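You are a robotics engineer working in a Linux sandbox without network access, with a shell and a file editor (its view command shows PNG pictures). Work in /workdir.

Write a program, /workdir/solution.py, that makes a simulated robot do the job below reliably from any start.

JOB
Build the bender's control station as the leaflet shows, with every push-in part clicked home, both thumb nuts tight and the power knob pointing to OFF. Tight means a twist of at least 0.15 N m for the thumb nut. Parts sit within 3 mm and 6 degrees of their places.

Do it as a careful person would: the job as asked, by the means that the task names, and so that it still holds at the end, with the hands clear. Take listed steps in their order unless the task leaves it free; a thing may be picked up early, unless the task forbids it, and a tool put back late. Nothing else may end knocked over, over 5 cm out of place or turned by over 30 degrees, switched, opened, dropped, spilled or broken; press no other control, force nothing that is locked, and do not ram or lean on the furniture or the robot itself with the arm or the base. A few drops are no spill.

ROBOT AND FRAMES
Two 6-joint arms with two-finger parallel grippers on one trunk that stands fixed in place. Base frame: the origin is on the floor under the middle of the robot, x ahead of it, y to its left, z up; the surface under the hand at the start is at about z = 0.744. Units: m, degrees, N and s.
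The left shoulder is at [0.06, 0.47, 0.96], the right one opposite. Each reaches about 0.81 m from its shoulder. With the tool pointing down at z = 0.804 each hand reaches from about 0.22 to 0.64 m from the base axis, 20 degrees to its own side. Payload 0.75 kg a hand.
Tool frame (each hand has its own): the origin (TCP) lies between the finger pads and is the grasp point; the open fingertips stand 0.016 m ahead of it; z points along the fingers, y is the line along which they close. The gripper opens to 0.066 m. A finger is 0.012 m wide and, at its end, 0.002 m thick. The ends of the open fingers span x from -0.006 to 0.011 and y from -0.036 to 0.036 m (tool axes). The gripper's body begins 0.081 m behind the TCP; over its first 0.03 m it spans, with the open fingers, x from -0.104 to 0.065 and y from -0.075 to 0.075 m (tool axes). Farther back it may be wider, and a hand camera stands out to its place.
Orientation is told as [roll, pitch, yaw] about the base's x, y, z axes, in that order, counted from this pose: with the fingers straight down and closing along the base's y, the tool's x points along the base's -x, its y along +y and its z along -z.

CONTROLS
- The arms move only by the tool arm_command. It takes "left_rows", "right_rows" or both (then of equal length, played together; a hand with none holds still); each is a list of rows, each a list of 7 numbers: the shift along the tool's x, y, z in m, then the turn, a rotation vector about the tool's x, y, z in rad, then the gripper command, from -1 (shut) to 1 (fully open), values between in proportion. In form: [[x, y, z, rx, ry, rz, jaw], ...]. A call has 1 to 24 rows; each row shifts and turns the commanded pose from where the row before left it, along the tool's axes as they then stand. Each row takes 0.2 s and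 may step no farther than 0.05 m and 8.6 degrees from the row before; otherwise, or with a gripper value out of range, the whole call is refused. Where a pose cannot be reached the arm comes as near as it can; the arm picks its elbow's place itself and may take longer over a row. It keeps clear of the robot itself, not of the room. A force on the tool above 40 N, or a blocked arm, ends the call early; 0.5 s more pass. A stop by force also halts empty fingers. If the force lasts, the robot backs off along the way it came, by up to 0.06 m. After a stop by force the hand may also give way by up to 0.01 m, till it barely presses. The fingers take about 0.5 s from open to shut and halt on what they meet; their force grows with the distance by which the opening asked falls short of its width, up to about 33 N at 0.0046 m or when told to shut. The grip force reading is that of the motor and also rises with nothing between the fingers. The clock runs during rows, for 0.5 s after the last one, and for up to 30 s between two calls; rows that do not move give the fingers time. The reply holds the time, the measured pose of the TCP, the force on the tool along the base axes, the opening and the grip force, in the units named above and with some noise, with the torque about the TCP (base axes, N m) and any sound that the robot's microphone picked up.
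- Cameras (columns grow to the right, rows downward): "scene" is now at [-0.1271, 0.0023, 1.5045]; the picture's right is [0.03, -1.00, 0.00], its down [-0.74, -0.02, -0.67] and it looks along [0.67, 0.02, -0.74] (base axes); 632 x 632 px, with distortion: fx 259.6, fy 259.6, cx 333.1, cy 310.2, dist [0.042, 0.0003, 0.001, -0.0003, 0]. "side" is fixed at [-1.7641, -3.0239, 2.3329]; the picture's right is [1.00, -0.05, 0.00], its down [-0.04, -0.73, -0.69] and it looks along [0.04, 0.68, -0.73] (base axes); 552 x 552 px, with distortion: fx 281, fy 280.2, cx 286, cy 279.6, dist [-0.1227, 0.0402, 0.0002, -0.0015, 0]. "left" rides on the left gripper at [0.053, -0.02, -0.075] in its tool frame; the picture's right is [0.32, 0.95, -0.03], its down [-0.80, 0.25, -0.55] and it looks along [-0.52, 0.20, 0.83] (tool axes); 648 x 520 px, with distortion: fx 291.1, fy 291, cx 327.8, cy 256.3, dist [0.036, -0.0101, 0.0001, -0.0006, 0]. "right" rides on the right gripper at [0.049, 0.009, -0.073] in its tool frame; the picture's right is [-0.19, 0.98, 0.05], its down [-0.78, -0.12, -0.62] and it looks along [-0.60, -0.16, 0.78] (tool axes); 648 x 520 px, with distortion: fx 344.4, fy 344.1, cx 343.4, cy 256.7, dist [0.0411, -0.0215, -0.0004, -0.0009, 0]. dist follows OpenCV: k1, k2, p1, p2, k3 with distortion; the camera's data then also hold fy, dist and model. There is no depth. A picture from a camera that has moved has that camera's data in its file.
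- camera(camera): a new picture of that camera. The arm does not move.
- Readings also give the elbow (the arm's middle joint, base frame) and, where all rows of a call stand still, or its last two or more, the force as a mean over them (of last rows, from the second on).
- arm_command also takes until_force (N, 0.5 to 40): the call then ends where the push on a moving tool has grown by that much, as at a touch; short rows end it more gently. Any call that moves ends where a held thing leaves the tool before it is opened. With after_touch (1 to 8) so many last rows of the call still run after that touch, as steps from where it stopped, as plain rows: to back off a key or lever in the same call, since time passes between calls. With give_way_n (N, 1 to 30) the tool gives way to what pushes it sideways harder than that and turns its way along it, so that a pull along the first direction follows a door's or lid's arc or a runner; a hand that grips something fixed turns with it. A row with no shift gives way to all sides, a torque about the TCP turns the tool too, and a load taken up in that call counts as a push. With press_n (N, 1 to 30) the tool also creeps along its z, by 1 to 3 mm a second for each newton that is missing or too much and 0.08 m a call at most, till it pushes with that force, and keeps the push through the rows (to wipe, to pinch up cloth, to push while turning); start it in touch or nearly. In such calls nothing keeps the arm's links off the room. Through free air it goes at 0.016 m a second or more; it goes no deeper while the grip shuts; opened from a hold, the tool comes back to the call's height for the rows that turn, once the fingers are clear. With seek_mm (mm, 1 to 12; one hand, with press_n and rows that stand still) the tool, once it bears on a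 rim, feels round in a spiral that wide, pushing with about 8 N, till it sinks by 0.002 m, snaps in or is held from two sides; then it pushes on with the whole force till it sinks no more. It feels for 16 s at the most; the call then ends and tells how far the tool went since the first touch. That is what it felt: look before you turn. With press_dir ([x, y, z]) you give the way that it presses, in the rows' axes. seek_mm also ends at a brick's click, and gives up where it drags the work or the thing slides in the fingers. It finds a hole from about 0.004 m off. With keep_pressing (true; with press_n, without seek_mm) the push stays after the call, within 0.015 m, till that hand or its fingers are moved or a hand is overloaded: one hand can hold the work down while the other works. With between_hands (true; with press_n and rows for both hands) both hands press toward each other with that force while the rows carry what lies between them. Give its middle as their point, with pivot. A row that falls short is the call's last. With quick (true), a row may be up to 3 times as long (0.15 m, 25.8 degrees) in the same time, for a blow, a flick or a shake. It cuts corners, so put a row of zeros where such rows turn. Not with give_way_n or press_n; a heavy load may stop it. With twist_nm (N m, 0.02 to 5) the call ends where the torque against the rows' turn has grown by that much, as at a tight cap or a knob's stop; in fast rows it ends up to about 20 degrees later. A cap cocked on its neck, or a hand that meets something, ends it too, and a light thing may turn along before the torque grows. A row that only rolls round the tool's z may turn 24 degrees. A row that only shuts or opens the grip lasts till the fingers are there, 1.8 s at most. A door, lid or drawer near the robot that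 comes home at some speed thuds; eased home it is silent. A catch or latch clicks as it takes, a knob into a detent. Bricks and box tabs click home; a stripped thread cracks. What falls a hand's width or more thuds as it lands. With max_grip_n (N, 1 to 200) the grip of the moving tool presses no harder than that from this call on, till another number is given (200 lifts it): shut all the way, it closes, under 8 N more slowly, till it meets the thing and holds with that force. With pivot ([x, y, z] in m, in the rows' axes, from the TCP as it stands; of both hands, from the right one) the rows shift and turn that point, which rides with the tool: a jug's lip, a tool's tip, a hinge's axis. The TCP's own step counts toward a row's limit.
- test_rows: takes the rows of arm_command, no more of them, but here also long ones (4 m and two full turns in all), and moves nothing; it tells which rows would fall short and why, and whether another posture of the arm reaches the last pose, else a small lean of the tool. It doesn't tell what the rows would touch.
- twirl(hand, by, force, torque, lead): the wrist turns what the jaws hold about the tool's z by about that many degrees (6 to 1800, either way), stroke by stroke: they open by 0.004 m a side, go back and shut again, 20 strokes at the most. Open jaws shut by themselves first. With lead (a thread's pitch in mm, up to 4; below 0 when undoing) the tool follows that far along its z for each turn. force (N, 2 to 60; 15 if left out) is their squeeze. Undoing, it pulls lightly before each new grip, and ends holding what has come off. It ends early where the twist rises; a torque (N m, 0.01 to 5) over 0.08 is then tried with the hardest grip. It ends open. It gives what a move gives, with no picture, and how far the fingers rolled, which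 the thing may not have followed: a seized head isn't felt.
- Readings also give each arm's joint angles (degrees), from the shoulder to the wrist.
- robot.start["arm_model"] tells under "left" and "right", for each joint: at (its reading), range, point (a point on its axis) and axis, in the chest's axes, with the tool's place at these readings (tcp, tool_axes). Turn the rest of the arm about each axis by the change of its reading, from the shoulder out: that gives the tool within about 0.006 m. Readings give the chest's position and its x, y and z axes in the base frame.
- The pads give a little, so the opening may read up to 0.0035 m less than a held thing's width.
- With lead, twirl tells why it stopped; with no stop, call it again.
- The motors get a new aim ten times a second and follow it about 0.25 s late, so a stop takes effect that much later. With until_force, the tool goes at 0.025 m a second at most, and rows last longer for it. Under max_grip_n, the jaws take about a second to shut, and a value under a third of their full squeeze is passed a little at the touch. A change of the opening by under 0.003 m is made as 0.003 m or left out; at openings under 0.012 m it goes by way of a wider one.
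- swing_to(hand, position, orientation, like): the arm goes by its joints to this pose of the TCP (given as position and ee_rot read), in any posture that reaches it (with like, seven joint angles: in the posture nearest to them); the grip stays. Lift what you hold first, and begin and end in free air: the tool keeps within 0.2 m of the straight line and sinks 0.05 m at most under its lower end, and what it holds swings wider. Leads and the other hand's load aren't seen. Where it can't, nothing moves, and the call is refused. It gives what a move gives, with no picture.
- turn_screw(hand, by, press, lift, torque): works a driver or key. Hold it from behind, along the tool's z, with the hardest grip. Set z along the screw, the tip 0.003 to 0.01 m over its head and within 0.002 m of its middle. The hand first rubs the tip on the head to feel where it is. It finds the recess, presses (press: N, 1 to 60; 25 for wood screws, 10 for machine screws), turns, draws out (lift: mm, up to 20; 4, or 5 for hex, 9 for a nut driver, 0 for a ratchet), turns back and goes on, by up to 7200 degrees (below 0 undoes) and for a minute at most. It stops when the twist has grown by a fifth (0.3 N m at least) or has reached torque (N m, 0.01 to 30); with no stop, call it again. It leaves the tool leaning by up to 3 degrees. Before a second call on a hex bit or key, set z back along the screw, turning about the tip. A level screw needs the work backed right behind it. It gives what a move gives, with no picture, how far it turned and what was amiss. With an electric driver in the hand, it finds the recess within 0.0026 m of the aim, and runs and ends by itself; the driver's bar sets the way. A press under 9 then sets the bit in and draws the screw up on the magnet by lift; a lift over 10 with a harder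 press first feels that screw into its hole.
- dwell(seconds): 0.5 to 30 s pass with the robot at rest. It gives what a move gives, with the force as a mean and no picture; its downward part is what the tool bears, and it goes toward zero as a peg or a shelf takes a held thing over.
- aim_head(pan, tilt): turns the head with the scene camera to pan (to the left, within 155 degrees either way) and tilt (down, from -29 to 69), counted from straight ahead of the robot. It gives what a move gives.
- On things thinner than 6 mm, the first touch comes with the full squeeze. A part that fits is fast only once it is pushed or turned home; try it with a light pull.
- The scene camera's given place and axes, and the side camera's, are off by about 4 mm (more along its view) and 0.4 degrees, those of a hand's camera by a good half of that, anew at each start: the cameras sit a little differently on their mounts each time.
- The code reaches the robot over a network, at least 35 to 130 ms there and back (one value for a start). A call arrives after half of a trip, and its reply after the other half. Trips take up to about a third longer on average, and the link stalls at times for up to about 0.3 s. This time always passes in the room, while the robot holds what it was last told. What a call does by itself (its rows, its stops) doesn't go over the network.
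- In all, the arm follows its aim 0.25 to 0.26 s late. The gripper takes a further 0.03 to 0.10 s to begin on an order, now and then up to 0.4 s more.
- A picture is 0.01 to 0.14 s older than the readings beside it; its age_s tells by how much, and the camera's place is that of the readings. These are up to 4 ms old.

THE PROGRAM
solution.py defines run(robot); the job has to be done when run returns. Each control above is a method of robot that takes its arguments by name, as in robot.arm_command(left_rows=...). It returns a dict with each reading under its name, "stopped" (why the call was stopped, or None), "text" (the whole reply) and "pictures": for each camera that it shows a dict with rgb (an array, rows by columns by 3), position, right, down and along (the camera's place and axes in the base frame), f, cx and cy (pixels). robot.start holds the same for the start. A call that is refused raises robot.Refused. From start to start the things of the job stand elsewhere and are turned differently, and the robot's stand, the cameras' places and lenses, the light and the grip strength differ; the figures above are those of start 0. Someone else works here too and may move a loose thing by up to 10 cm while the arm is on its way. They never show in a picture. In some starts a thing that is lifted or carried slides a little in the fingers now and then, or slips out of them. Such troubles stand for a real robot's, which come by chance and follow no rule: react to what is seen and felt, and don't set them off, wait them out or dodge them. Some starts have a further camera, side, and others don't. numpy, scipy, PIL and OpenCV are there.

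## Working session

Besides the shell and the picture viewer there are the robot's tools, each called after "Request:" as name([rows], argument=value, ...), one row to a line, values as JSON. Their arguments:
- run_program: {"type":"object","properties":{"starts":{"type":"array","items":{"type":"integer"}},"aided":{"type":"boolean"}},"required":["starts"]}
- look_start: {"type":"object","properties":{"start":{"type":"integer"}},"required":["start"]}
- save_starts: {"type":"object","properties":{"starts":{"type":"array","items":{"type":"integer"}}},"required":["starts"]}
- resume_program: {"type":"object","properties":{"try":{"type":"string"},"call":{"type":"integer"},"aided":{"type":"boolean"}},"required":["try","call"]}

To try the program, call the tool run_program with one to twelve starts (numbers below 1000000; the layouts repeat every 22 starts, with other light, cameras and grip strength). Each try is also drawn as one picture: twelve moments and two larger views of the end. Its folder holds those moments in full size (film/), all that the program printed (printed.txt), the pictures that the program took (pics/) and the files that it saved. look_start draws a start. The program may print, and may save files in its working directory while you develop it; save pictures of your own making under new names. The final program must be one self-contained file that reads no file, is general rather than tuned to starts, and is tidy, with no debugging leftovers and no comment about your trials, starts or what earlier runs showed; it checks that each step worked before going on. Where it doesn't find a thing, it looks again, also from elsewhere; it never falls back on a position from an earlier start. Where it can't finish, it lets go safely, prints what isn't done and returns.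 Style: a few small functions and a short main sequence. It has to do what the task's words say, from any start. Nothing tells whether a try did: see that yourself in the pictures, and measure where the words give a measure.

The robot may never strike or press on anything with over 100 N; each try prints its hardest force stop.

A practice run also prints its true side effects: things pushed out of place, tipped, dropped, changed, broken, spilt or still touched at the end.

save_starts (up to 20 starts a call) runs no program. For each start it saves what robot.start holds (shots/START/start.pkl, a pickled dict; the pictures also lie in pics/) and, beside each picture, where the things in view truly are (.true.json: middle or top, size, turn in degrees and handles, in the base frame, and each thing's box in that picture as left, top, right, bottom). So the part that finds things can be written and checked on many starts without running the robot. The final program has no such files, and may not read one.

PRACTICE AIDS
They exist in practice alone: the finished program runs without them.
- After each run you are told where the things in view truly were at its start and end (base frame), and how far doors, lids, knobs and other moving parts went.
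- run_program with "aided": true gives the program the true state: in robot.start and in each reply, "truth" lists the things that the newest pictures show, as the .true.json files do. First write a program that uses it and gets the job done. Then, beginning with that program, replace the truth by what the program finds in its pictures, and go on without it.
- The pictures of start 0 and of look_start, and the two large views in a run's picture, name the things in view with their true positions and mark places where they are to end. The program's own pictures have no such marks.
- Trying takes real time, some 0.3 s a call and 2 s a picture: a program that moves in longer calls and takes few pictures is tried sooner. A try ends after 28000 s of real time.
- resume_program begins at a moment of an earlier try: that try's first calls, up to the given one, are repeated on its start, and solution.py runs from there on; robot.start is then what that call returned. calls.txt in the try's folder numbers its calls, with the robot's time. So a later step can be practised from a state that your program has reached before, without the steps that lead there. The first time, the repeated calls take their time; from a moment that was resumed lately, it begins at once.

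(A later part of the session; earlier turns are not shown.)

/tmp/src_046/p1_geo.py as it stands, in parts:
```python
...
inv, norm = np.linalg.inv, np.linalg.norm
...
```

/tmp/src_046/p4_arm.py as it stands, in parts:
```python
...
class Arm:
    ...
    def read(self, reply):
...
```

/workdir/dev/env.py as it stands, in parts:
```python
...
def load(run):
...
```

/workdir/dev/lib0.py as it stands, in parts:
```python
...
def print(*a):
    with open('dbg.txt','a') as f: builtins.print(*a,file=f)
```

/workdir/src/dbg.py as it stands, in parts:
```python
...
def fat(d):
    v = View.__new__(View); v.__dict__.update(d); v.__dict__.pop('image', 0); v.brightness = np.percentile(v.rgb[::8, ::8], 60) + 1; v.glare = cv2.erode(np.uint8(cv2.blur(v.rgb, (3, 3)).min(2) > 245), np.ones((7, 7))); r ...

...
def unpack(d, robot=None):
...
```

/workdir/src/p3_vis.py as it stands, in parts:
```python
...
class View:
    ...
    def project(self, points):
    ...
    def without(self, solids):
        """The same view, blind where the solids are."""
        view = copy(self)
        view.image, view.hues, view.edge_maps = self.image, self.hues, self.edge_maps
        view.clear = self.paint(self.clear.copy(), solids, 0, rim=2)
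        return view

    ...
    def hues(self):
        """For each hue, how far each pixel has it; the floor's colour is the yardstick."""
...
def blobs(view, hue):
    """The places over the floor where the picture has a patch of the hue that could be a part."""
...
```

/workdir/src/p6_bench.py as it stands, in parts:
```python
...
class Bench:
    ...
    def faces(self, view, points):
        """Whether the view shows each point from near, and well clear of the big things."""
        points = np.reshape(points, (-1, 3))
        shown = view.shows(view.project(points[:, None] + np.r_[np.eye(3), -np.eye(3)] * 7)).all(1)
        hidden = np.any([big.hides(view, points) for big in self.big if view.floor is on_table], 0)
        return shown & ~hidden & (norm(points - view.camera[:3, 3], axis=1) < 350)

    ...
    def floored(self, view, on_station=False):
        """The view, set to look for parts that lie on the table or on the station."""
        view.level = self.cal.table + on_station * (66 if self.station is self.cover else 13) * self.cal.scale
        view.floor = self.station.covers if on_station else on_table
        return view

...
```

```bash
cd /workdir/src; cat p7_plan.py p8_skills.py
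```

```text
# ---------------------------------------------------------------- planning

REGRASP, ELBOW_ROOM = 60, box(305, 185, 0, 9)


class Relief:
    """How high things stand over each millimetre of the table, with several margins round them."""

    def __init__(self, solids, table, shunned=()):
        self.table, self.shunned, self.maps = table, shunned, {margin: np.zeros((1600, 1100), np.uint8) for margin in (1, 3, 7, 14)}
        for solid in sorted(solids, key=lambda solid: solid[:, 2].max()):
            outline = cv2.convexHull((solid[:, :2] + (0, 800)).round().astype(np.int32))
            height = int(np.clip(round(solid[:, 2].max() - table), 0, 255))
            for margin, heights in self.maps.items():
                cv2.polylines(cv2.fillConvexPoly(heights, outline, height), [outline], True, height, 2 * margin)

    def clearance(self, points, margin):
        x, y = (points[..., 0] + 0.5).clip(0, 1099).astype(int), (points[..., 1] + 800.5).clip(0, 1599).astype(int)
        return (points[..., 2] - self.table - self.maps[margin][y, x]).min(-1)

    def strain(self, arm, tools, openings, lenient=False):
        """How awkward each tool pose is; endless where it is out of reach or the hand would hit something."""
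        lean = 180 - tilt_of(tools) / DEG
        above = shift(z=np.maximum(self.table + CRUISE - tools[:, 2, 3], 35)) @ tools
        room = np.minimum(slack(arm.joints(tools)), slack(arm.joints(above)) + 2 * DEG) / DEG
        cost = np.where((room > 2 - 3 * lenient) & (lean < 62 + 5 * lenient), 0.4 * lean + (lean - 25).clip(0) + 1.5 * (14 - room).clip(0), np.inf)
        for T in self.shunned:
            cost += 60 * (norm((tools - T)[:, :3, 3], axis=1) < 25) * (1 - norm((tools - T)[:, :3, :3], axis=(1, 2)) / 2).clip(0)
        index = np.flatnonzero(cost < np.inf)
        fingers = np.concatenate([(FINGER_POINTS + np.outer(openings[index] / 2, (0, 1, 0))[:, None]) * (1, side, 1) for side in (1, -1)], 1)
        fingers, body = apply(tools[index], fingers), apply(tools[index], arm.body)
        for points, margin, gap, price in ((fingers, 1, 1.2, np.inf), (fingers, 3, 1.2, 25), (fingers, 7, 1.2, 8),
                                           (body, 3 if lenient else 7, 0 if lenient else 4, np.inf), (body, 14, 12, 15)):
            cost[index] += np.where(self.clearance(points, margin) < gap, price, 0)
        return cost

    def free_spots(self):
        """Places spread over the table where a part can be set down with room round it."""
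        room = cv2.distanceTransform(np.uint8(self.maps[1] == 0), cv2.DIST_L2, 5)[::5, ::5]
        y, x = np.indices(room.shape) * 5 - np.array([800, 0])[:, None, None]
        spots = {np.argmax(np.minimum(room, 60) - np.hypot(x - u, y - v) / 2) for u in (270, 370, 470, 570) for v in range(-420, 421, 70)}
        return [np.array([x.flat[k], y.flat[k], self.table]) for k in sorted(spots) if room.flat[k] > 42]


def relief_of(bench, without, more=()):
    things = [thing for thing in [bench.cover, bench.base] + bench.loose if thing not in without]
    leaflet = [apply(bench.leaflet.pose, solid * bench.leaflet.scale) for solid in LEAFLET_ROOM]
    return Relief([solid for thing in things for solid in thing.solids] + leaflet + SURROUNDINGS + list(more), bench.cal.table, bench.shunned)


def spots_for(bench, thing):
    return relief_of(bench, [thing], bench.reserved + bench.cleared + [apply(bench.station.pose, ELBOW_ROOM)]).free_spots()


def free_poses(bench, thing, T):
    """Poses on the free spots for a part that keeps the tilt of T."""
    return [thing.kind.lying(pose(T[:3, :3]), yaw * DEG, at, thing.scale) for at in spots_for(bench, thing) for yaw in range(0, 360, 30)]


def grasp_costs(bench, relief, kind, T, seating=False, askew=True):
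    """What each grasp on a thing at T costs, by arm, by alike turn and by grasp."""
    costs = []
    for arm in bench.arms:
        tools, widths, poor = kind.grasps(arm, round(bench.cal.scale, 2))
        tools = T @ tools
        cost = np.where((abs(tools[:, 2, 1]) < 0.2) & (askew | (poor < ASKEW)), poor, np.inf)
        if seating:
            cost += seating_cost(kind, tools)
        some = cost < np.inf
        cost[some] += relief.strain(arm, tools[some], widths[some] + (5 if seating else 10))
        costs.append(cost.reshape(kind.turns, -1))
    return np.float32(costs)


def seating_cost(kind, tools):
    """Parts are pushed home with the hand nearly upright; a nut needs it quite upright."""
    lean = 180 - tilt_of(tools) / DEG
    if kind is COVER_KIND:
        return 0 * lean
    return np.where(lean < (3 if kind is NUT_KIND else 39), 4 * (lean - 20).clip(0), np.inf)


def plan(bench, thing, seat=None):
    """The first carry on a thing's best way to the seat, or to a free spot: cost, arm, grasp, width, and its poses at a stop."""
    kind, tilt, relief, scale = thing.kind, tilt_of(thing.pose), relief_of(bench, [thing]), bench.cal.scale
    if bench.station.covers(thing.middle) and tilt > 0.15:
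        return plan_rescue(bench, thing)
    tools, widths, _ = kind.grasps(bench.arms[0], round(scale, 2))
    here = grasp_costs(bench, relief, kind, thing.pose)
    onward, first, stops = np.full_like(here[:, 0], np.inf), np.full(here[:, 0].shape, -1), []
    if seat is not None:
        onward = grasp_costs(bench, relief, kind, seat, seating=True, askew=False).min(1)
    if kind in PARTS and here.min() < np.inf and (here + onward[:, None]).min() > here.min() + REGRASP + 20:
        spots = spots_for(bench, thing)
        stops = [kind.lying(rest, yaw * DEG, at, scale) for rest in kind.rests if tilt_of(rest) < tilt + 0.3 for at in spots
                 for yaw in range(0, 360 // (kind.turns if abs(rest[2, 2]) > 0.99 else 1), 30)]
        handy = np.tile(here.min((0, 1)) < here.min() + 30, kind.turns) if tilt < 2 else abs(tools[:, 1, 1]) > 0.99
        there = np.array([grasp_costs(bench, relief, kind, T, askew=handy).min(1) for T in stops])
        there += np.reshape([norm(T[:3, 3] - thing.middle) / 60 for T in stops], (-1, 1, 1))
        for _ in range(3):
            rest_of_way = (there + onward).min((1, 2)) + REGRASP if seat is not None else 200 * tilt_of(np.array(stops))
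            by_stop = there + rest_of_way[:, None, None]
            first, onward = np.where(by_stop.min(0) < onward, by_stop.argmin(0), first), np.minimum(by_stop.min(0), onward)
    total = here + onward[:, None]
    side, turned, grasp = np.unravel_index(total.argmin(), total.shape)
    if total.min() == np.inf and tilt > 0.3:
        return plan_rescue(bench, thing)
    index, stop = turned * total.shape[2] + grasp, first[side, grasp]
    return total.min(), bench.arms[side], tools[index], widths[index], [] if stop < 0 else list(kind.alike(stops[stop]))


def plan_rescue(bench, thing, stretch=False):
    """A rough grasp across a part that has fallen awkwardly or far off, to take it to a free spot as it lies."""
    relief = relief_of(bench, [thing])
    raised, yaw, lean, roll = np.mgrid[-6:13:2, 0:360:15, -66:67:6, -30:31:15].reshape(4, -1)
    tools = pose(at=thing.middle) @ flat(0, 0, raised, yaw * DEG) @ turn(Y, lean * DEG) @ turn(X, roll * DEG) @ DOWN @ shift(-4, 0, -10 - 3 * stretch)
    tools, widths = centred(tools, np.vstack(thing.solids))
    between = relief.clearance(apply(tools, np.vstack([on_fingers(FINGER[:4], gap) for gap in range(0, 25, 6)]).reshape(-1, 3)), 1)
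    poor = np.where(between > 2, 500 + 3 * widths + 3 * abs(raised + 3) + 2 * abs(roll), np.inf)
    costs = np.array([relief.strain(arm, tools, widths + 12, stretch) for arm in bench.arms]) + poor
    side, index = np.unravel_index(costs.argmin(), costs.shape)
    return costs.min(), bench.arms[side], inv(thing.pose) @ tools[index], widths[index] + 2, free_poses(bench, thing, thing.pose)


def next_carry(bench, things, seat=None):
    """The best first carry for one of the things; where none can be gripped, one that takes a neighbour away."""
    (cost, *carry), thing = min(((plan(bench, thing, seat), thing) for thing in things), key=lambda option: option[0][0])
    if cost < np.inf:
        return thing, *carry
    inward = thing.middle + 40 * unit(min((at - thing.middle for at in SHOULDER.values()), key=norm))
    bench.cleared = [rod(260, 0, TABLE + 30, *inward[:2])]
    for other in sorted(bench.loose, key=lambda other: norm(other.middle - inward)):
        if other is not thing and norm(other.middle - inward) < 140:
            cost, *carry = plan(bench, other)
            if cost < np.inf:
                return other, *carry
    cost, *carry = plan_rescue(bench, thing, stretch=True)
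    if cost == np.inf:
        raise Failed(f"the {thing.kind.name} cannot be reached")
    return thing, *carry


def handy_places(station):
    """Priced places where both hands reach the station; none if it stands well already."""
    if norm(station.pose[:2, 3] - (335, 0)) < 62 and abs(wrap(yaw_of(station.pose) + np.pi / 2)) < 30 * DEG:
        return []
    return [(flat(x, y, station.pose[2, 3], -np.pi / 2), (x + abs(y)) / 2) for x, y in product((315, 335, 355), (-35, 0, 35))]


def nearer_places(thing):
    """Priced places a little way off, the cheaper the nearer they are to an easy reach."""
    places = [shift(*at) @ thing.pose @ turn(Z, yaw * DEG) for at in ring(140, 0, n=12) for yaw in (-15, 15)]
    return [(T, abs(min(norm((T[:3, 3] - at)[:2]) for at in SHOULDER.values()) - 450)) for T in places]


def plan_drag(bench, thing, goals):
    """The best way to pull a big thing to one of the priced goals: goal, floor swept, parts in the way, arm, grasp, width."""
    moved, options = [thing, bench.base] if thing is bench.station else [thing], []
    others = np.vstack([apply(big.pose, big.kind.shape.points * big.scale) for big in bench.big if big not in moved])
    for goal, price in goals:
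        way = blend(thing.pose, goal, np.linspace(0, 1, 7))
        swept = list(apply(way, box(260, 140, 0, 9) * thing.scale)) + [apply(goal, ELBOW_ROOM)]
        floor = Relief(swept, bench.cal.table)
        in_way = [part for part in bench.loose if floor.clearance(np.vstack(part.solids), 7) < -4]
        relief = relief_of(bench, in_way + moved)
        costs = np.max([grasp_costs(bench, relief, thing.kind, T) for T in way], 0).reshape(2, -1)
        side, grasp = np.unravel_index(costs.argmin(), costs.shape)
        tools, widths, _ = thing.kind.grasps(bench.arms[side], round(thing.scale, 2))
        price += costs.min() + 20 * len(in_way) + 200 * (floor.clearance(others, 1) < -4)
        options.append((price, goal, swept, in_way, bench.arms[side], tools[grasp], widths[grasp]))
    cost, *best = min(options, key=lambda option: option[0])
    if cost == np.inf:
        raise Failed(f"the {thing.kind.name} cannot be reached")
    return best


# ---------------------------------------------------------------- handling


class Hold:
    """A thing in a hand."""

    def __init__(self, bench, arm, thing, grasp):
        self.bench, self.arm, self.thing, self.width = bench, arm, thing, arm.opening + 1.3
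        self.origin, self.held = thing.pose, inv(arm.tool) @ thing.pose
        self.held[1, 3] -= (self.held @ grasp)[1, 3]

    @property
    def pose(self):
        return self.arm.tool @ self.held

    def tool_for(self, T):
        return T @ inv(self.held)

    def feel(self):
        if self.arm.opening < 6:
            self.thing.pose, self.bench.hold = self.pose, None
            self.bench.lose(self.thing)

    def look(self):
        """Sees how the thing sits in the fingers now."""
        self.feel()
        view, thing = self.arm.look(), self.thing
        guess = view.tool @ self.held
        fast = refine(view, thing.kind.shape, guess, thing.scale, (3, 2, 1.5, 1, 1), HELD_FAST, view.tool)
        slid = max((refine(view, thing.kind.shape, shift(z=-drop) @ guess, thing.scale, (5, 4, 3, 3, 2, 2, 1.5, 1, 1), SLID, view.tool)
                    for drop in (-3, 0, 3, 6, 9)), key=lambda fit: fit[1])
        T = (slid if slid[1] > fast[1] + 0.15 else fast)[0]
        dbg(' held', thing.kind.name, '%.2f %.2f' % (fast[1], slid[1]), 'SLID' * (T is slid[0]), off(inv(view.tool) @ fast[0], self.held)[[0, 1, 5]], off(inv(view.tool) @ slid[0], self.held), '%.1f' % self.arm.opening); snap('held', view, [(thing.kind.shape, T, thing.scale)], thing.kind.name, guess)  #D
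        self.held, thing.pose = inv(view.tool) @ T, T
        return view

    def gauge(self):
        """Sees the station and the thing. One camera hardly tells how low and how straight it hangs, so the other hand looks too."""
        thing, near, fits = self.thing, self.look(), []
        self.bench.check(near, self.bench.station, thing.solids)
        side = self.bench.watch(self)
        grip = pose(near.tool[:3, :3], apply(thing.pose, thing.kind.grip * thing.scale))
        for depth, pitch in product(np.arange(-6, 6.1, 0.75), range(-16, 17, 4)):
            T = pose(at=unit((grip - near.camera)[:3, 3]) * depth) @ grip @ turn(Y, pitch * DEG) @ inv(grip) @ thing.pose
            T, score, _ = refine(near, thing.kind.shape, T, thing.scale, (3, 2, 1.5), HELD_FAST, near.tool)
            score += 2 * refine(side, thing.kind.shape, T, thing.scale, (1, 1), EXACTLY)[1]
            fits.append((score - abs(pitch) / 60 - abs(depth) / 100, T))
        was = thing.pose  #D
        thing.pose = max(fits, key=lambda fit: fit[0])[1]
        self.held = inv(near.tool) @ thing.pose
        dbg(' gauge', off(inv(near.tool) @ thing.pose, inv(near.tool) @ was)[[0, 2, 4]], '%.2f' % max(f[0] for f in fits)); snap('watch', side, [(thing.kind.shape, thing.pose, thing.scale), (self.bench.station.kind.shape, self.bench.station.pose, thing.scale)], thing.kind.name, was)  #D

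    def best_of(self, poses, extra=0, anyhow=False):
        """Of poses for the thing, the one that is easiest for the hand."""
        tools = self.tool_for(np.array(poses))
        cost = relief_of(self.bench, [self.thing]).strain(self.arm, shift(z=3) @ tools, np.full(len(tools), self.width + 4), lenient=True)
        cost = cost + 300 * abs(tools[:, 2, 1]) + extra
        if cost.min() == np.inf and not anyhow:
            raise Failed(f"the {self.thing.kind.name} sits badly in the hand")
        return poses[cost.argmin()]

    def carry(self, T):
        hang = self.arm.tool[2, 3] - apply(self.pose, self.thing.kind.shape.corners * self.thing.scale)[:, 2].min()
        self.bench.travel(self.arm, self.tool_for(T), max(hang - 20, 0))
        self.feel()

    def lower(self, T, heights, touching=False):
        self.arm.follow(self.arm.joints(self.tool_for(shift(z=heights) @ T)), touching)
        self.feel()
        return (self.pose - T)[:3, 3]

    def land(self, T):
        """Comes down on T until the thing touches or has sunk in. The shoulder sticks most, so it alone moves at the end."""
        arm = self.arm
        above, q = arm.joints(self.tool_for(shift(z=[12, 0]) @ T))
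        arc = jacobian(arm.side, q + arm.errors[:6], self.held[:3, 3])[:3] @ LIFTER
        self.lower(T, [24, 22, 20, 18])
        for _ in range(5):
            arm.follow([above, *np.linspace(above, q + 4 * LIFTER / arc[2], 6)])
            miss = (self.pose - T)[:3, 3]
            if arm.force[2] > TOUCH:
                dbg('  land early', _, miss, arm.force)  #D
                return -miss[2]
            if norm(miss - arc * miss[2] / arc[2]) < 0.7:
                break
        free = min(arm.force[2], 3)
        for heights in [2.5, 1, -0.5, -2, -3.5], [-5, -6.5], [-8, -9.5]:
            arm.follow(q + np.outer(heights, LIFTER) / arc[2], touching=True)
            sunk = (T - self.pose)[2, 3]
            if sunk > 2.5 or arm.force[2] > free + 3.5:
                break
        e = (self.pose - T)[:3, 3]; dbg('  land', _, (miss - arc * miss[2] / arc[2])[:2], '%.1f' % miss[2], '->', (e - arc * e[2] / arc[2])[:2], 'sunk %.1f' % sunk, heights[-1], free, arm.force)  #D
        self.feel()
        return sunk

    def press(self, force):
        done = self.arm.bear(self.arm.tool, self.held[:3, 3], force, rest=2)
        self.feel()
        return done

    def release(self, gap):
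        self.arm.relax()
        self.thing.pose, self.bench.hold = self.pose, None
        self.arm.grip(self.width + gap)
        self.arm.line(self.arm.tool @ shift(z=-50), 10)


def reach_for(bench, thing, arm, grasp, width):
    """Sets the open fingers round the thing, after a close look at it."""
    arm.jaw, expected = width + 12, thing.pose
    bench.travel(arm, thing.pose @ grasp @ shift(z=-50))
    bench.check(arm.look(), thing)
    goal = thing.pose @ grasp
    if norm(twist(inv(goal) @ expected @ grasp) / (6, 6, 6, 0.35, 0.35, 0.35)) > 1:
        raise Failed(f"the {thing.kind.name} has moved")
    for back in 28, 18, 9, 3, 0:
        arm.line(goal @ shift(z=-back), 5)
    for _ in range(3):
        if (abs(twist(inv(goal) @ arm.tool)[:3]) > (1, 2, 1)).any():
            arm.follow(arm.joints(goal @ shift(z=[-7, -7, -4, -2, 0])))
    dbg(' grip', tw(inv(goal) @ arm.tool), arm.force)  #D
    if norm((goal - arm.tool)[:3, 3]) > 7:
        raise Failed(f"the hand does not get to the {thing.kind.name}")


def pick(bench, thing, arm, grasp, width):
    reach_for(bench, thing, arm, grasp, width)
    arm.grip(0, max_grip_n=200)
    dbg(' gripped %.1f of %.1f' % (arm.opening, width), tw(inv(thing.pose @ grasp) @ arm.tool), 'N', arm.robot.last[arm.side + '_gripper_force'])  #D
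    if not 0.4 * width + 1 < arm.opening < width + 3:
        bench.lose(thing)
    bench.hold = Hold(bench, arm, thing, grasp)
    return bench.hold


def set_down(hold, poses, anyhow=False):
    bench, thing = hold.bench, hold.thing
    T = hold.best_of(poses, anyhow=anyhow)
    hold.carry(shift(z=30) @ T)
    hold.look()
    for heights in [22, 16], [12, 8], [6, 4]:
        hold.lower(T, heights)
    for height in range(1, -12, -3):
        hold.lower(T, [height + 1.5, height], touching=True)
        if hold.arm.force[2] > 4.5:
            break
    dbg(' put', off(hold.pose, T), hold.arm.force)  #D
    hold.release(12)
    thing.pose = T
    bench.check(hold.arm.look(), thing)


def spiral(count):
    k = np.arange(count)
    return shift(0.4 * np.sqrt(k) * np.cos(2.4 * k), 0.4 * np.sqrt(k) * np.sin(2.4 * k))


def hover(hold, at):
    """Brings the thing over its seat and looks at both; gives the pose in which it is to sit."""
    station, kind = hold.bench.station, hold.thing.kind
    poses = kind.alike(station.seat(at))
    wound = HANDED[hold.arm.side] * hold.arm.joints(hold.tool_for(poses))[:, 5] / DEG
    seat = inv(station.pose) @ hold.best_of(poses, 5 * abs(wound + 135) * (kind is NUT_KIND))
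    hold.carry(station.pose @ seat @ shift(z=kind.rim + 26))
    if kind is COVER_KIND:
        hold.look()
    else:
        hold.gauge()
    return station.pose @ seat


def bear_down(hold, seat, rim):
    """Presses ever harder until the part clicks, or turns out to be on the rim; tells whether it is home."""
    arm, heights = hold.arm, []
    for force in range(4, 37, 4):
        done = hold.press(force)
        *aside, height = (hold.pose - seat)[:3, 3]
        heights.append(height)
        dbg('  press', force, off(hold.pose, seat)[:3], arm.force)  #D
        missed = height > rim - 1.5 and (norm(aside) > 3.5 or (force >= 16 and height > heights[-3] - 0.6))
        if arm.clicked or missed or not done or arm.force[2] > 32:
            break
    if not arm.clicked:
        arm.relax()
    return arm.clicked


def push_in(hold, at):
    """Feels the part into its seat and presses it home."""
    rim = hold.thing.kind.rim * hold.thing.scale
    for offset in spiral(6):
        seat, hold.arm.clicked = hover(hold, at), False
        if hold.land(offset @ seat @ shift(z=rim)) > -2.5 and bear_down(hold, seat, rim):
            return hold.release(6)
    raise Failed(f"the {hold.thing.kind.name} does not go in")


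def put_cover_on(hold, at):
    seat = hover(hold, at)
    for offset in spiral(10):
        if hold.land(offset @ seat @ shift(z=COVER_KIND.rim + 1)) > 2.5:
            hold.lower(seat, [6, 4, 2, 0, -2, -4], touching=True)
            hold.look()
            dbg('  cover', off(hold.pose, seat), hold.arm.force)  #D
            if (hold.pose - seat)[2, 3] < 2 and tilt_of(hold.pose) < DEG:
                return hold.release(12)
    raise Failed("the cover does not go on")


def start_nut(hold, at):
    """Turns the nut on its stud until a light pull shows that the thread has caught."""
    arm, seat = hold.arm, hover(hold, at)
    for offset in spiral(6):
        hold.lower(seat, [30, 33, 36])
        free = arm.force[2]
        hold.land(offset @ seat @ shift(z=NUT_KIND.rim))
        for angle in np.arange(0, 271, 45) * DEG:
            T = flat(*hold.pose[:3, 3], yaw_of(seat) - angle)
            arm.bear(hold.tool_for(T), hold.held[:3, 3], 2, rows=6)
            dbg('  thread', tw(inv(seat) @ hold.pose), arm.force, arm.torque)  #D
        low = hold.pose
        for height in range(4, 21, 2):
            rise = hold.lower(low, [height - 1, height], touching=True)[2]
            held_back = arm.force[2] < free - 2.5
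            dbg('  pull', height, '%.1f' % rise, free, arm.force)  #D
            if held_back or rise > 4:
                break
        if held_back or rise <= 4:
            return hold.release(12)
    raise Failed("the thumb nut does not catch its thread")


def grip_nut(arm, angle, force):
    """Takes a new grip with the wrist rolled back. The hand stays where the nut has drawn it, which centres it."""
    arm.relax()
    arm.grip(36)
    arm.roll(angle)
    arm.grip(0, max_grip_n=force)


def turn_nut(arm, angle, **options):
    done = arm.opening > 18 and arm.roll(angle, 15 * DEG, **options)
    if arm.opening < 18:
        raise Failed("the fingers have missed the thumb nut")
    return done


def wrench(arm, idle):
    """Turns on in small steps; tells whether the nut stood firm against well over the twist asked for."""
    grip_nut(arm, -60 * DEG, 200)
    twists = [0]
    for angle in np.arange(-58, -20, 2) * DEG:
        turn_nut(arm, angle)
        twists.append(arm.torque - idle)
        dbg('  wrench %.1f' % (arm.q[5] / DEG), arm.torque, arm.force, '%.1f' % arm.opening)  #D
        if min(twists[-2:]) > 0.31 or min(twists[-6:]) > 0.21:
            return True
    return False


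def tighten(bench, at):
    """Runs the nut down its stud stroke by stroke; tells whether it is tight."""
    station, idle = bench.station, [0.03]
    top = apply(station.seat(at), (0, 0, 22))
    arm = max(bench.arms, key=lambda arm: slack(arm.joints(leaning(top, arm.bearing(top), 0))))
    reach_for(bench, station, arm, inv(station.pose) @ leaning(top, arm.bearing(top), 0, -135 * DEG), 26)
    for stroke in range(14):
        grip_nut(arm, -135 * DEG, 24)
        p = tw(inv(station.seat(at)) @ arm.tool @ DOWN)[:3]; w = arm.opening  #D
        free = turn_nut(arm, 135 * DEG, twist_nm=0.12)
        dbg('  stroke', p, tw(inv(station.seat(at)) @ arm.tool @ DOWN)[:3], '%.0f' % (arm.q[5] / DEG), arm.torque, arm.force, '%.1f %.1f' % (w, arm.opening))  #D
        if stroke and norm(arm.tool[:3, 3] - top) > 3.5:
            break
        if free and arm.torque < 0.1:
            idle.append(arm.torque)
        elif wrench(arm, np.median(idle)):
            return True
    return False
```

```bash
cd /workdir/src; cat p9_main.py dbg.py x3.py; cd ../dev; cat t44.py env.py ed.py
```

```text
# ---------------------------------------------------------------- the job


def let_go(bench):
    """Sets down what is held and lifts the hands clear."""
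    if hold := bench.hold:
        bench.rise(hold.arm)
        hold.look()
        set_down(hold, [hold.origin] + (free_poses(bench, hold.thing, hold.origin) if hold.thing in bench.loose else []), anyhow=True)
    for arm in bench.out:
        if arm.jaw == 0:
            arm.relax()
            arm.grip(arm.opening + 10)
        bench.rise(arm)


def recover(bench):
    """Frees the hands and finds the things that have moved or been lost."""
    let_go(bench)
    while bench.astray:
        bench.find_closely(bench.astray[0], bench.arms, NEAR_STANDS)
        bench.astray.pop(0)
    if bench.last_seen is not None:
        bench.find_parts()
        bench.last_seen = None


def insist(bench, step, *details):
    """Repeats a step until it says that it is done, getting over what goes wrong on the way."""
    troubles, bench.shunned = [], []
    for _ in range(30):
        try:
            checkpoint(bench, step.__name__, *details)  #D
            recover(bench)
            if step(bench, *details):
                return
        except Failed as trouble:
            dbg('TROUBLE', trouble)  #D
            troubles.append(str(trouble))
            bench.shunned += [true_tool(arm.side, arm.errors, arm.goal) for arm in bench.out]
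            if troubles.count(str(trouble)) > 5:
                raise Hopeless(trouble) from None
    raise Hopeless("it took too many moves")


def lift(bench, thing, arm, grasp, width):
    dbg('LIFT', thing.kind.name, thing.middle.round(), arm.side, 'lean %.0f' % (180 - tilt_of(thing.pose @ grasp) / DEG), (arm.joints(thing.pose @ grasp) / DEG).round())  #D
    hold = pick(bench, thing, arm, grasp, width)
    arm.line(shift(z=45) @ arm.tool, 10)
    dbg(' lifted', thing.kind.name, arm.force)  #D
    hold.look()
    return hold


def drag(bench, big, goals):
    """Slides a big thing toward one of the goals, or first takes a part out of its way."""
    goal, bench.reserved, in_way, *grip = plan_drag(bench, big, goals)
    dbg('DRAG', big.kind.name, tw(goal), [p.kind.name for p in in_way], grip[0].side, tw(grip[1] @ DOWN))  #D
    if in_way:
        thing, *grip, stop = next_carry(bench, in_way)
        return set_down(lift(bench, thing, *grip), stop)
    hold = pick(bench, big, *grip)
    bench.hold, bench.astray, bench.reserved = None, [big], []
    for T in blend(big.pose, goal, np.arange(1, 5) / 4):
        hold.arm.line(hold.tool_for(T), 10, touching=True)
        dbg('  drag', off(hold.pose, T), hold.arm.force, hold.arm.opening)  #D
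    hold.arm.line(shift(*(goal - hold.pose)[:2, 3].clip(-20, 20)) @ hold.tool_for(goal), 5, touching=True)
    hold.release(16)


def fit(bench, kind, at):
    """Makes the next move toward having a thing of the kind in the seat; tells whether it sits there."""
    station, things = bench.station, [thing for thing in bench.loose + [bench.cover] if thing.kind is kind]
    if not things:
        return bench.find_parts(kind)
    if goals := handy_places(station):
        return drag(bench, station, goals)
    if kind is COVER_KIND and plan(bench, bench.cover, station.seat(at))[0] == np.inf:
        return drag(bench, bench.cover, nearer_places(bench.cover))
    fallen = [thing for thing in bench.loose if station.covers(thing.middle)]
    thing, *grip, stop = next_carry(bench, fallen) if fallen else next_carry(bench, things, station.seat(at))
    hold = lift(bench, thing, *grip)
    if stop:
        return set_down(hold, stop)
    if kind is COVER_KIND:
        put_cover_on(hold, at)
        bench.station, bench.astray = thing, [thing]
        return True
    (start_nut if kind is NUT_KIND else push_in)(hold, at)
    bench.loose.remove(thing)
    station.fitted.append((kind, at))
    return True


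def run(robot):
    robot = Spy(robot)  #D
    steps = [(kind, at) for kind in INNER + [COVER_KIND, NUT_KIND] + OUTER for at in kind.seats]
    bench = Bench(robot)  #T
    bench = restore(robot, RESUME, steps) if RESUME else Bench(robot)  #D
    try:
        bench.survey()  #T
        RESUME or bench.survey()  #D
        while steps:
            kind, at = steps[0]
            insist(bench, fit, kind, at)
            if kind is NUT_KIND:
                insist(bench, tighten, at)
            steps.pop(0)
        print("The control station is built.")
    except (Failed, Hopeless, robot.Refused) as trouble:
        print(f"Stopped, as {trouble}. Not done:", ", ".join(kind.name for kind, _ in steps))
    with suppress(Failed, robot.Refused):
        let_go(bench)
        final_look(bench)  #D
        bench.park()

# ---- development only
import pickle, time, os, sys, traceback
np.set_printoptions(precision=2, suppress=True, linewidth=220)
LOG = []
def dbg(*a):
    with open('dbg.txt', 'a') as f: print(f'[{Spy.n}]', *a, file=f)
class Spy:
    n = 0
    def __init__(s, robot): s.r = robot; s.start = robot.start; s.Refused = robot.Refused; s.truth = robot.start.get('truth')
    def __getattr__(s, name):
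        def call(**k):
            r = getattr(s.r, name)(**k); Spy.n += 1; s.last = r
            if r.get('truth'): s.truth = r['truth']
            if name != 'camera':
                for l in r['text'].split('\n'):
                    if not l.startswith(('time', 'left_', 'right_', 'chest', 'head', 'left joints', 'right joints', 'stops so far')): dbg('   >>', l)
            return r
        return call
def true_pose(t): return flat(t['centre'][0] * 1e3, t['centre'][1] * 1e3, t['foot_top_z'][0] * 1e3, t['yaw'] * DEG)
def draw(v, items, k=2, crop=None):
    im = cv2.resize(v.rgb[..., ::-1], None, fx=k, fy=k, interpolation=cv2.INTER_CUBIC); U = []
    for sh, T, sc in items:
        u = v.edges(sh, T, sc)[1]; U.append(u)
        for p in u: cv2.circle(im, tuple(((p + .5) * k - .5).round().astype(int).tolist()), 0 if k < 3 else 1, (255, 0, 255), -1)
    if crop:
        c = (v.project(apply(items[0][1], items[0][0].corners.mean(0))) * k).astype(int); im = cv2.getRectSubPix(im, (crop, crop), (float(c[0]) + .5, float(c[1]) + .5))
    return im
def tw(T): v = twist(T); return np.r_[v[:3], v[3:] / DEG].round(2)
def off(A, B): return np.r_[A[:3, 3] - B[:3, 3], twist(A @ inv(B))[3:] / DEG].round(2)
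def slim(v):
    import copy
    v = copy.copy(v); v.__dict__.pop('image', 0); v.__dict__.pop('hues',0); v.__dict__.pop('floor',0); v.__dict__.pop('edge_maps',0); v.clear = v.clear.copy()
    if hasattr(v, 'arm'): v.side = v.arm.side; v.arm = None
    return v.__dict__
def fat(d):
    v = View.__new__(View); v.__dict__.update(d); v.__dict__.pop('image', 0); v.brightness = np.percentile(v.rgb[::8, ::8], 60) + 1; v.glare = cv2.erode(np.uint8(cv2.blur(v.rgb, (3, 3)).min(2) > 245), np.ones((7, 7))); return v

RESUME = None
def snap(name, v, items, kind=None, guess=None):
    cv2.imwrite('d%04d_%s.jpg' % (Spy.n, name), draw(v, items, 1.5)[:560])
    d = slim(v); d['rgb'] = cv2.imencode('.png', d['rgb'])[1]; d['clear'] = cv2.imencode('.png', d['clear'])[1]
    pickle.dump((d, kind, guess, items[0][1], items[0][2]), open('e%04d_%s.pkl' % (Spy.n, name), 'wb'))
def unsnap(path):
    d, *rest = pickle.load(open(path, 'rb')); d['rgb'] = cv2.imdecode(d['rgb'], -1); d['clear'] = cv2.imdecode(d['clear'], -1); return fat(d), *rest
def final_look(b):
    ims = [v.rgb[:340, ::, ::-1] for a in b.arms if (v := b.look_at(a, b.station.middle + (0, 0, 30), 200, 20, -20 * HANDED[a.side] * 2))]
    if ims: cv2.imwrite('end.jpg', np.hstack(ims))
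    import resource; dbg('END cpu %.0f' % time.process_time(), 'MB', resource.getrusage(0).ru_maxrss // 1024)
def pack(b):
    th = lambda t: (t.kind.name, t.pose, t.scale, [(k.name, at) for k, at in t.fitted]); every = b.big + b.loose
    return dict(n=Spy.n, arms=[{k: v for k, v in a.__dict__.items() if k not in ('robot', 'leaflet')} for a in b.arms], cal=dict(table=b.cal.table, scale=b.cal.scale, places=b.cal.places), sight=[b.cal.sightings[a] for a in b.arms],
        things=[th(t) for t in every], out=[b.arms.index(a) for a in b.out], station=every.index(b.station), astray=[every.index(t) for t in b.astray],
        rest={k: v for k, v in b.__dict__.items() if k in ('reserved', 'cleared', 'last_seen')}, hold=b.hold and (b.arms.index(b.hold.arm), every.index(b.hold.thing), {k: v for k, v in b.hold.__dict__.items() if k not in ('bench', 'arm', 'thing')}))
def unpack(d, robot=None):
    K = {k.name: k for k in PARTS + [LEAFLET_KIND, COVER_KIND, BASE_KIND]}
    def th(x): t = Thing(K[x[0]], x[1], x[2]); t.fitted = [(K[f[0]], f[1] if len(f) == 2 else f[1][:3, 3] / x[2]) for f in x[3]]; return t
    b = Bench.__new__(Bench); b.robot = robot; b.arms = []
    for s in d['arms']: a = Arm.__new__(Arm); a.__dict__.update(s); a.robot = robot; b.arms.append(a)
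    b.cal = Calibration(b.arms); b.cal.__dict__.update(d['cal']); b.cal.sightings = dict(zip(b.arms, d['sight'])); every = [th(x) for x in d['things']]
    b.leaflet, b.cover, b.base = b.big = every[:3]; b.loose = every[3:]; b.out = [b.arms[i] for i in d['out']]; b.station = every[d['station']]; b.astray = [every[i] for i in d['astray']]; b.__dict__.update(d['rest']); b.hold = None; b.shunned = []
    for a in b.arms: a.leaflet = b.leaflet
    if d['hold']: h = b.hold = Hold.__new__(Hold); h.bench, h.arm, h.thing = b, b.arms[d['hold'][0]], every[d['hold'][1]]; h.__dict__.update(d['hold'][2])
    return b
def checkpoint(b, name, *a): pickle.dump(pack(b), open('c%d.pkl' % Spy.n, 'wb')); dbg('=====', name, *[getattr(x, 'name', x) for x in a], 'cpu %.0f' % time.process_time())
def keep(name, b, views): pickle.dump((pack(b), [slim(v) for v in views]), open('%s%d.pkl' % (name, Spy.n), 'wb'))
def restore(robot, path, steps):
    d = pickle.load(open('/workdir/runs/' + path + '.pkl', 'rb')); b = unpack(d, robot); Spy.n = d['n']
    del steps[:len(b.base.fitted) + len(b.cover.fitted) + (b.station is b.cover)]
    return b
RESUME = '043_start89/c1547'
__name__='x'; exec(open('/workdir/dev/t20.py').read())
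import copy as _c,re; copy=_c.copy
num=lambda p:int(re.findall(r'(\d+)\.pkl',p)[0])
for run in sys.argv[1:]:
  for f in sorted(glob.glob(f'/workdir/runs/{run}/search*.pkl'),key=num)[:3][-1:]:
    L=[]; dbg=lambda *a:L.append(a)
    d,V=pickle.load(open(f,'rb')); b=unpack(d); V=[b.floored(fat(v)) for v in V]; b.recognise(V,.5); print(run,*[a[0][7:]+' '+a[1][-9:]+str(a[2][:2])+('' if a[5] else 'X') for a in L],'MISSING',[k.name for k in b.missing()])
import glob,sys
sys.path.insert(0,'/workdir/dev')
for f in sorted(glob.glob('/workdir/src/p?_*.py'))+['/workdir/src/dbg.py']: exec(compile(open(f).read(),f,'exec'))
from mont import mont
def load(run):
    D=pickle.load(open(f'/workdir/runs/{run}/D.pkl','rb')); arms=[]
    for s in D['arms']:
        a=Arm.__new__(Arm); a.__dict__.update(s); arms.append(a)
    cal=Calibration(arms); cal.__dict__.update(D['cal']); cal.sightings=dict(zip(arms,D['sight']))
    b=Bench.__new__(Bench); b.arms=arms; b.cal=cal
    b.leaflet,b.cover,b.base=[Thing(k,*x) for k,x in zip((LEAFLET_KIND,COVER_KIND,BASE_KIND),D['big'])]
    views=[]
    for tag,d,tr in D['data']:
        v=fat(d); v.tag=tag; v.truth=tr
        if tag!='scene':
            v.arm=a=arms[v.side=='right']; v.camera0=v.camera; v.tool=true_tool(a.side,a.errors,v.q); v.camera=v.tool@nudge(a.errors[12:])@a.mount
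        views.append(v)
    return b,views,D['tr']
KIND={k.name:k for k in PARTS}; KIND['plug-in relay']=KIND['relay']
RUNS=[f'029_start{s}' for s in (45,48,50,51,56,57,58)]
def true_things(b,V):
    tr=[]
    for v in V: tr+=[t for t in v.truth if 'centre' in t and all(t['centre']!=u['centre'] for u in tr)]
    M=b.base.pose@inv([true_pose(t) for t in tr if 'station base' in t['name']][0])
    return [Thing(KIND[t['name']],M@true_pose(t)@shift(y=-KIND[t['name']].shape.middle[1]),b.cal.scale) for t in tr if 'station' not in t['name']]
import os
os.chdir('/workdir/src')
def sub(path, old, new):
    s = open(path).read()
    assert s.count(old) == 1, (path, old[:60], s.count(old))
    open(path, 'w').write(s.replace(old, new))
def between(path, a, b, new):
    s = open(path).read()
    assert s.count(a) == 1, (path, a, s.count(a))
    i = s.index(a); j = s.index(b, i + 1) if b else len(s)
    open(path, 'w').write(s[:i] + new + s[j:])
```

```bash
cd /workdir/dev; cat t20.py; cat > t60.py <<'E'
__name__='x'; exec(open('/workdir/dev/t20.py').read())
import copy as _c; copy=_c.copy
d,V=pickle.load(open('/workdir/runs/054_start144/search528.pkl','rb')); b=unpack(d); V=[b.floored(fat(v)) for v in V]
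at=np.array([534,324,b.cal.table+15]); ims=[]
for v in V:
    if b.faces(v,at)[0]:
        c=v.project(at); w=v.without([s for t in b.big for s in t.solids])
        f=lambda im: cv2.resize(cv2.getRectSubPix(im,(140,140),tuple(map(float,c))),None,fx=2,fy=2)
        g=lambda m: np.uint8(np.dstack([m]*3)*255)
        ims.append(np.vstack([f(v.rgb[...,::-1].copy()),f(g(v.hues['white']*v.clear)),f(g(w.hues['white']*w.clear))]))
        print([p.round() for p in blobs(v,'white') if norm(p-at)<40],[p.round() for p in blobs(w,'white') if norm(p-at)<40], len(blobs(v,'white')),len(blobs(w,'white')))
cv2.imwrite('/tmp/m.png',np.hstack(ims[:6]))
E
python3 t60.py
```

```text
exec(open('/workdir/dev/env.py').read())
def sta(run,after):
    f=min((f for f in glob.glob(f'/workdir/runs/{run}/station*.pkl') if int(f.split('station')[-1][:-4])>after),key=lambda f:int(f.split('station')[-1][:-4]))
    d,V=pickle.load(open(f,'rb')); b=unpack(d); return b,[b.floored(fat(v),True) for v in V]
CASES=[('041_start88',2787,(270,27,831)),('041_start89',1950,None),('041_start95',1727,(285,-25,813)),('041_start97',1536,(356,15,827)),('041_start88',1386,(348,-32,824))]
if __name__=='__main__':
    ims=[]
    for run,after,at in CASES:
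        b,V=sta(run,after); at=np.array(at if at else b.last_seen,float); print(run,len(V),b.last_seen,b.station.middle)
        for v in V[0],V[2],V[5]:
            u=v.project(at); ims.append(cv2.resize(cv2.getRectSubPix(v.rgb[...,::-1].copy(),(140,110),tuple(map(float,u))),None,fx=2,fy=2))
    mont([ims[3*j+i] for i in range(3) for j in range(5)],5,'/workdir/v/a.png')
[] [array([536., 326., 764.])] 2 1
[] [array([537., 325., 764.])] 0 1
[] [array([538., 324., 764.])] 5 1
[] [array([537., 328., 764.])] 5 1
```

View /tmp/m.png

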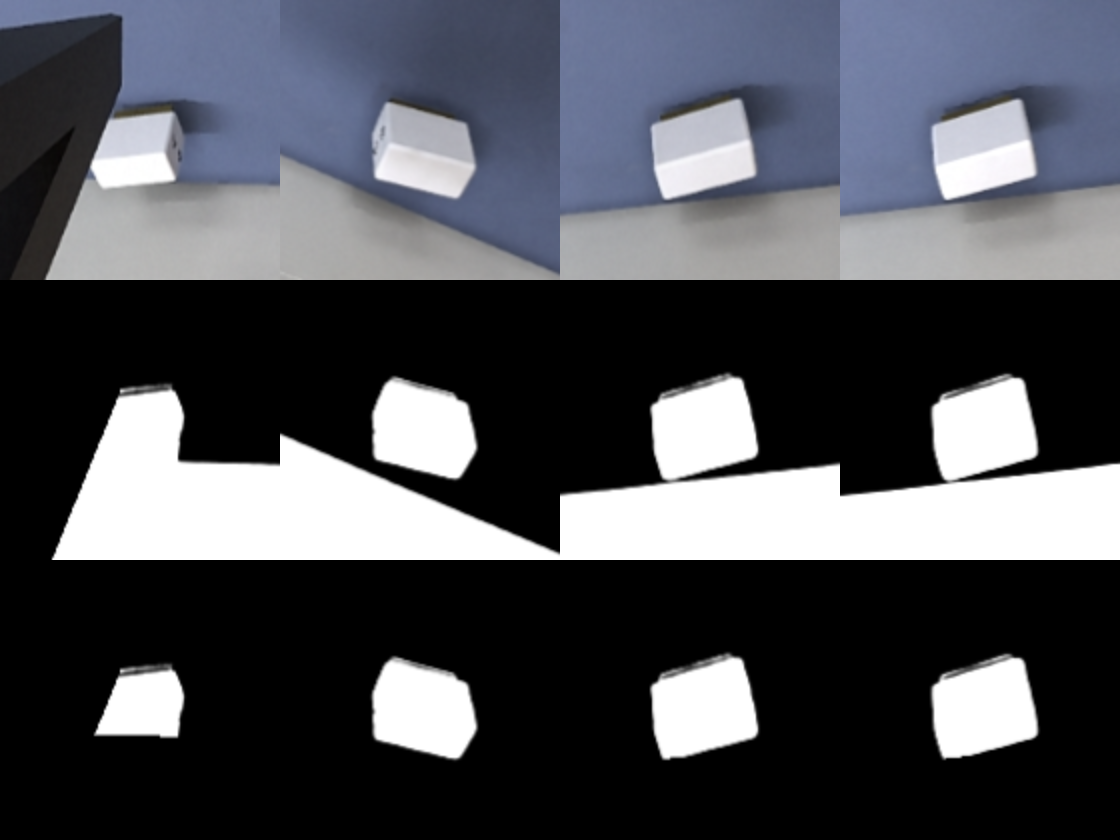

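```bash
cd /workdir/dev; grep -n "k - 9\|k - 4\|pilot bulb" ../src/p2_shapes.py; grep -n "def patches" -A7 ../src/p6_bench.py; cat t49.py; cat t32.py
```

```text
135:            rests += [rolled[k] for k in range(45, 131) if height[k] <= height[k - 9:k + 10].min()]
175:OUTER = [Kind("pilot bulb", BULB, "white", (0, 0, 17), 24, [(0, 34, 60)], rim=7),
210:    def patches(self, view, known):
211-        """Each patch in the view that might be a missing part: the kinds that have its hue, and its place."""
212-        known = known + self.station.parts + (self.big if view.floor is on_table else [])
213-        return [([kind for kind in self.missing() if kind.hue == hue], at)
214-                for hue in sorted({kind.hue for kind in self.missing()}) for at in blobs(view, hue)
215-                if self.faces(view, at)[0] and not any(thing.hides(view, view.cast(view.project(at), view.level))[0] for thing in known)]
216-
217-    def guesses(self, view, kinds, at):
exec(open('/workdir/dev/env.py').read())
import copy as _c,re; copy=_c.copy
D={}
for run in sorted(glob.glob('/workdir/runs/05[234]*')+glob.glob('/workdir/runs/046*')):
    F=sorted(glob.glob(run+'/e[0-9]*.pkl'))
    for i,f in enumerate(F):
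        if 'watch' in f:
            g=[x for x in F[:i] if 'held' in x][-1]; d,kind,guess,T,sc=pickle.load(open(g,'rb')); T=pickle.load(open(f,'rb'))[3]
            G=inv(T)@d['tool']; D.setdefault(kind,[]).append((round(apply(G,FINGER[:4])[:,2].min()-KIND[kind].rim*sc,1),run[-3:],round(sc,2),round(180-tilt_of(G)/DEG)))
for k,L in D.items(): L.sort(); print(k,len(L),'median',L[len(L)//2][0],*['%s/%s/%s/%s'%x for x in L[:(26 if 'bulb' in k else 4)]])
from env import *
import time
b=unpack(pickle.load(open('/workdir/runs/043_start89/c1547.pkl','rb')))
k=KIND['power knob']; print([round(tilt_of(r)/DEG) for r in k.rests])
for kk in PARTS: print(kk.name,[round(tilt_of(r)/DEG) for r in kk.rests],end='; ')
th=[t for t in b.loose if t.kind is k][0]; seat=b.station.seat(k.seats[0])
rng=np.random.default_rng(0)
for rest in [r for r in k.rests if r[2,2]<0]:
  for at in [(374,-425),(520,-20),(450,250)]:
    th.pose=k.lying(rest,rng.uniform(0,6.28),(*at,b.cal.table),b.cal.scale); s=''
    t=time.time()
    for n in range(6):
        cost,arm,g,w,stop=plan(b,th,seat)
        s+=' | %.0f° c%.0f %s w%.0f l%.0f'%(tilt_of(th.pose)/DEG,cost,arm.side[0],w,180-tilt_of(th.pose@g)/DEG)
        if not stop or cost==np.inf: break
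        th.pose=stop[0]; s+='>%.0f'%(180-tilt_of(th.pose@g)/DEG)
    print(s,'%.0fs'%(time.time()-t))
import resource; print(resource.getrusage(0).ru_maxrss//1024)
```

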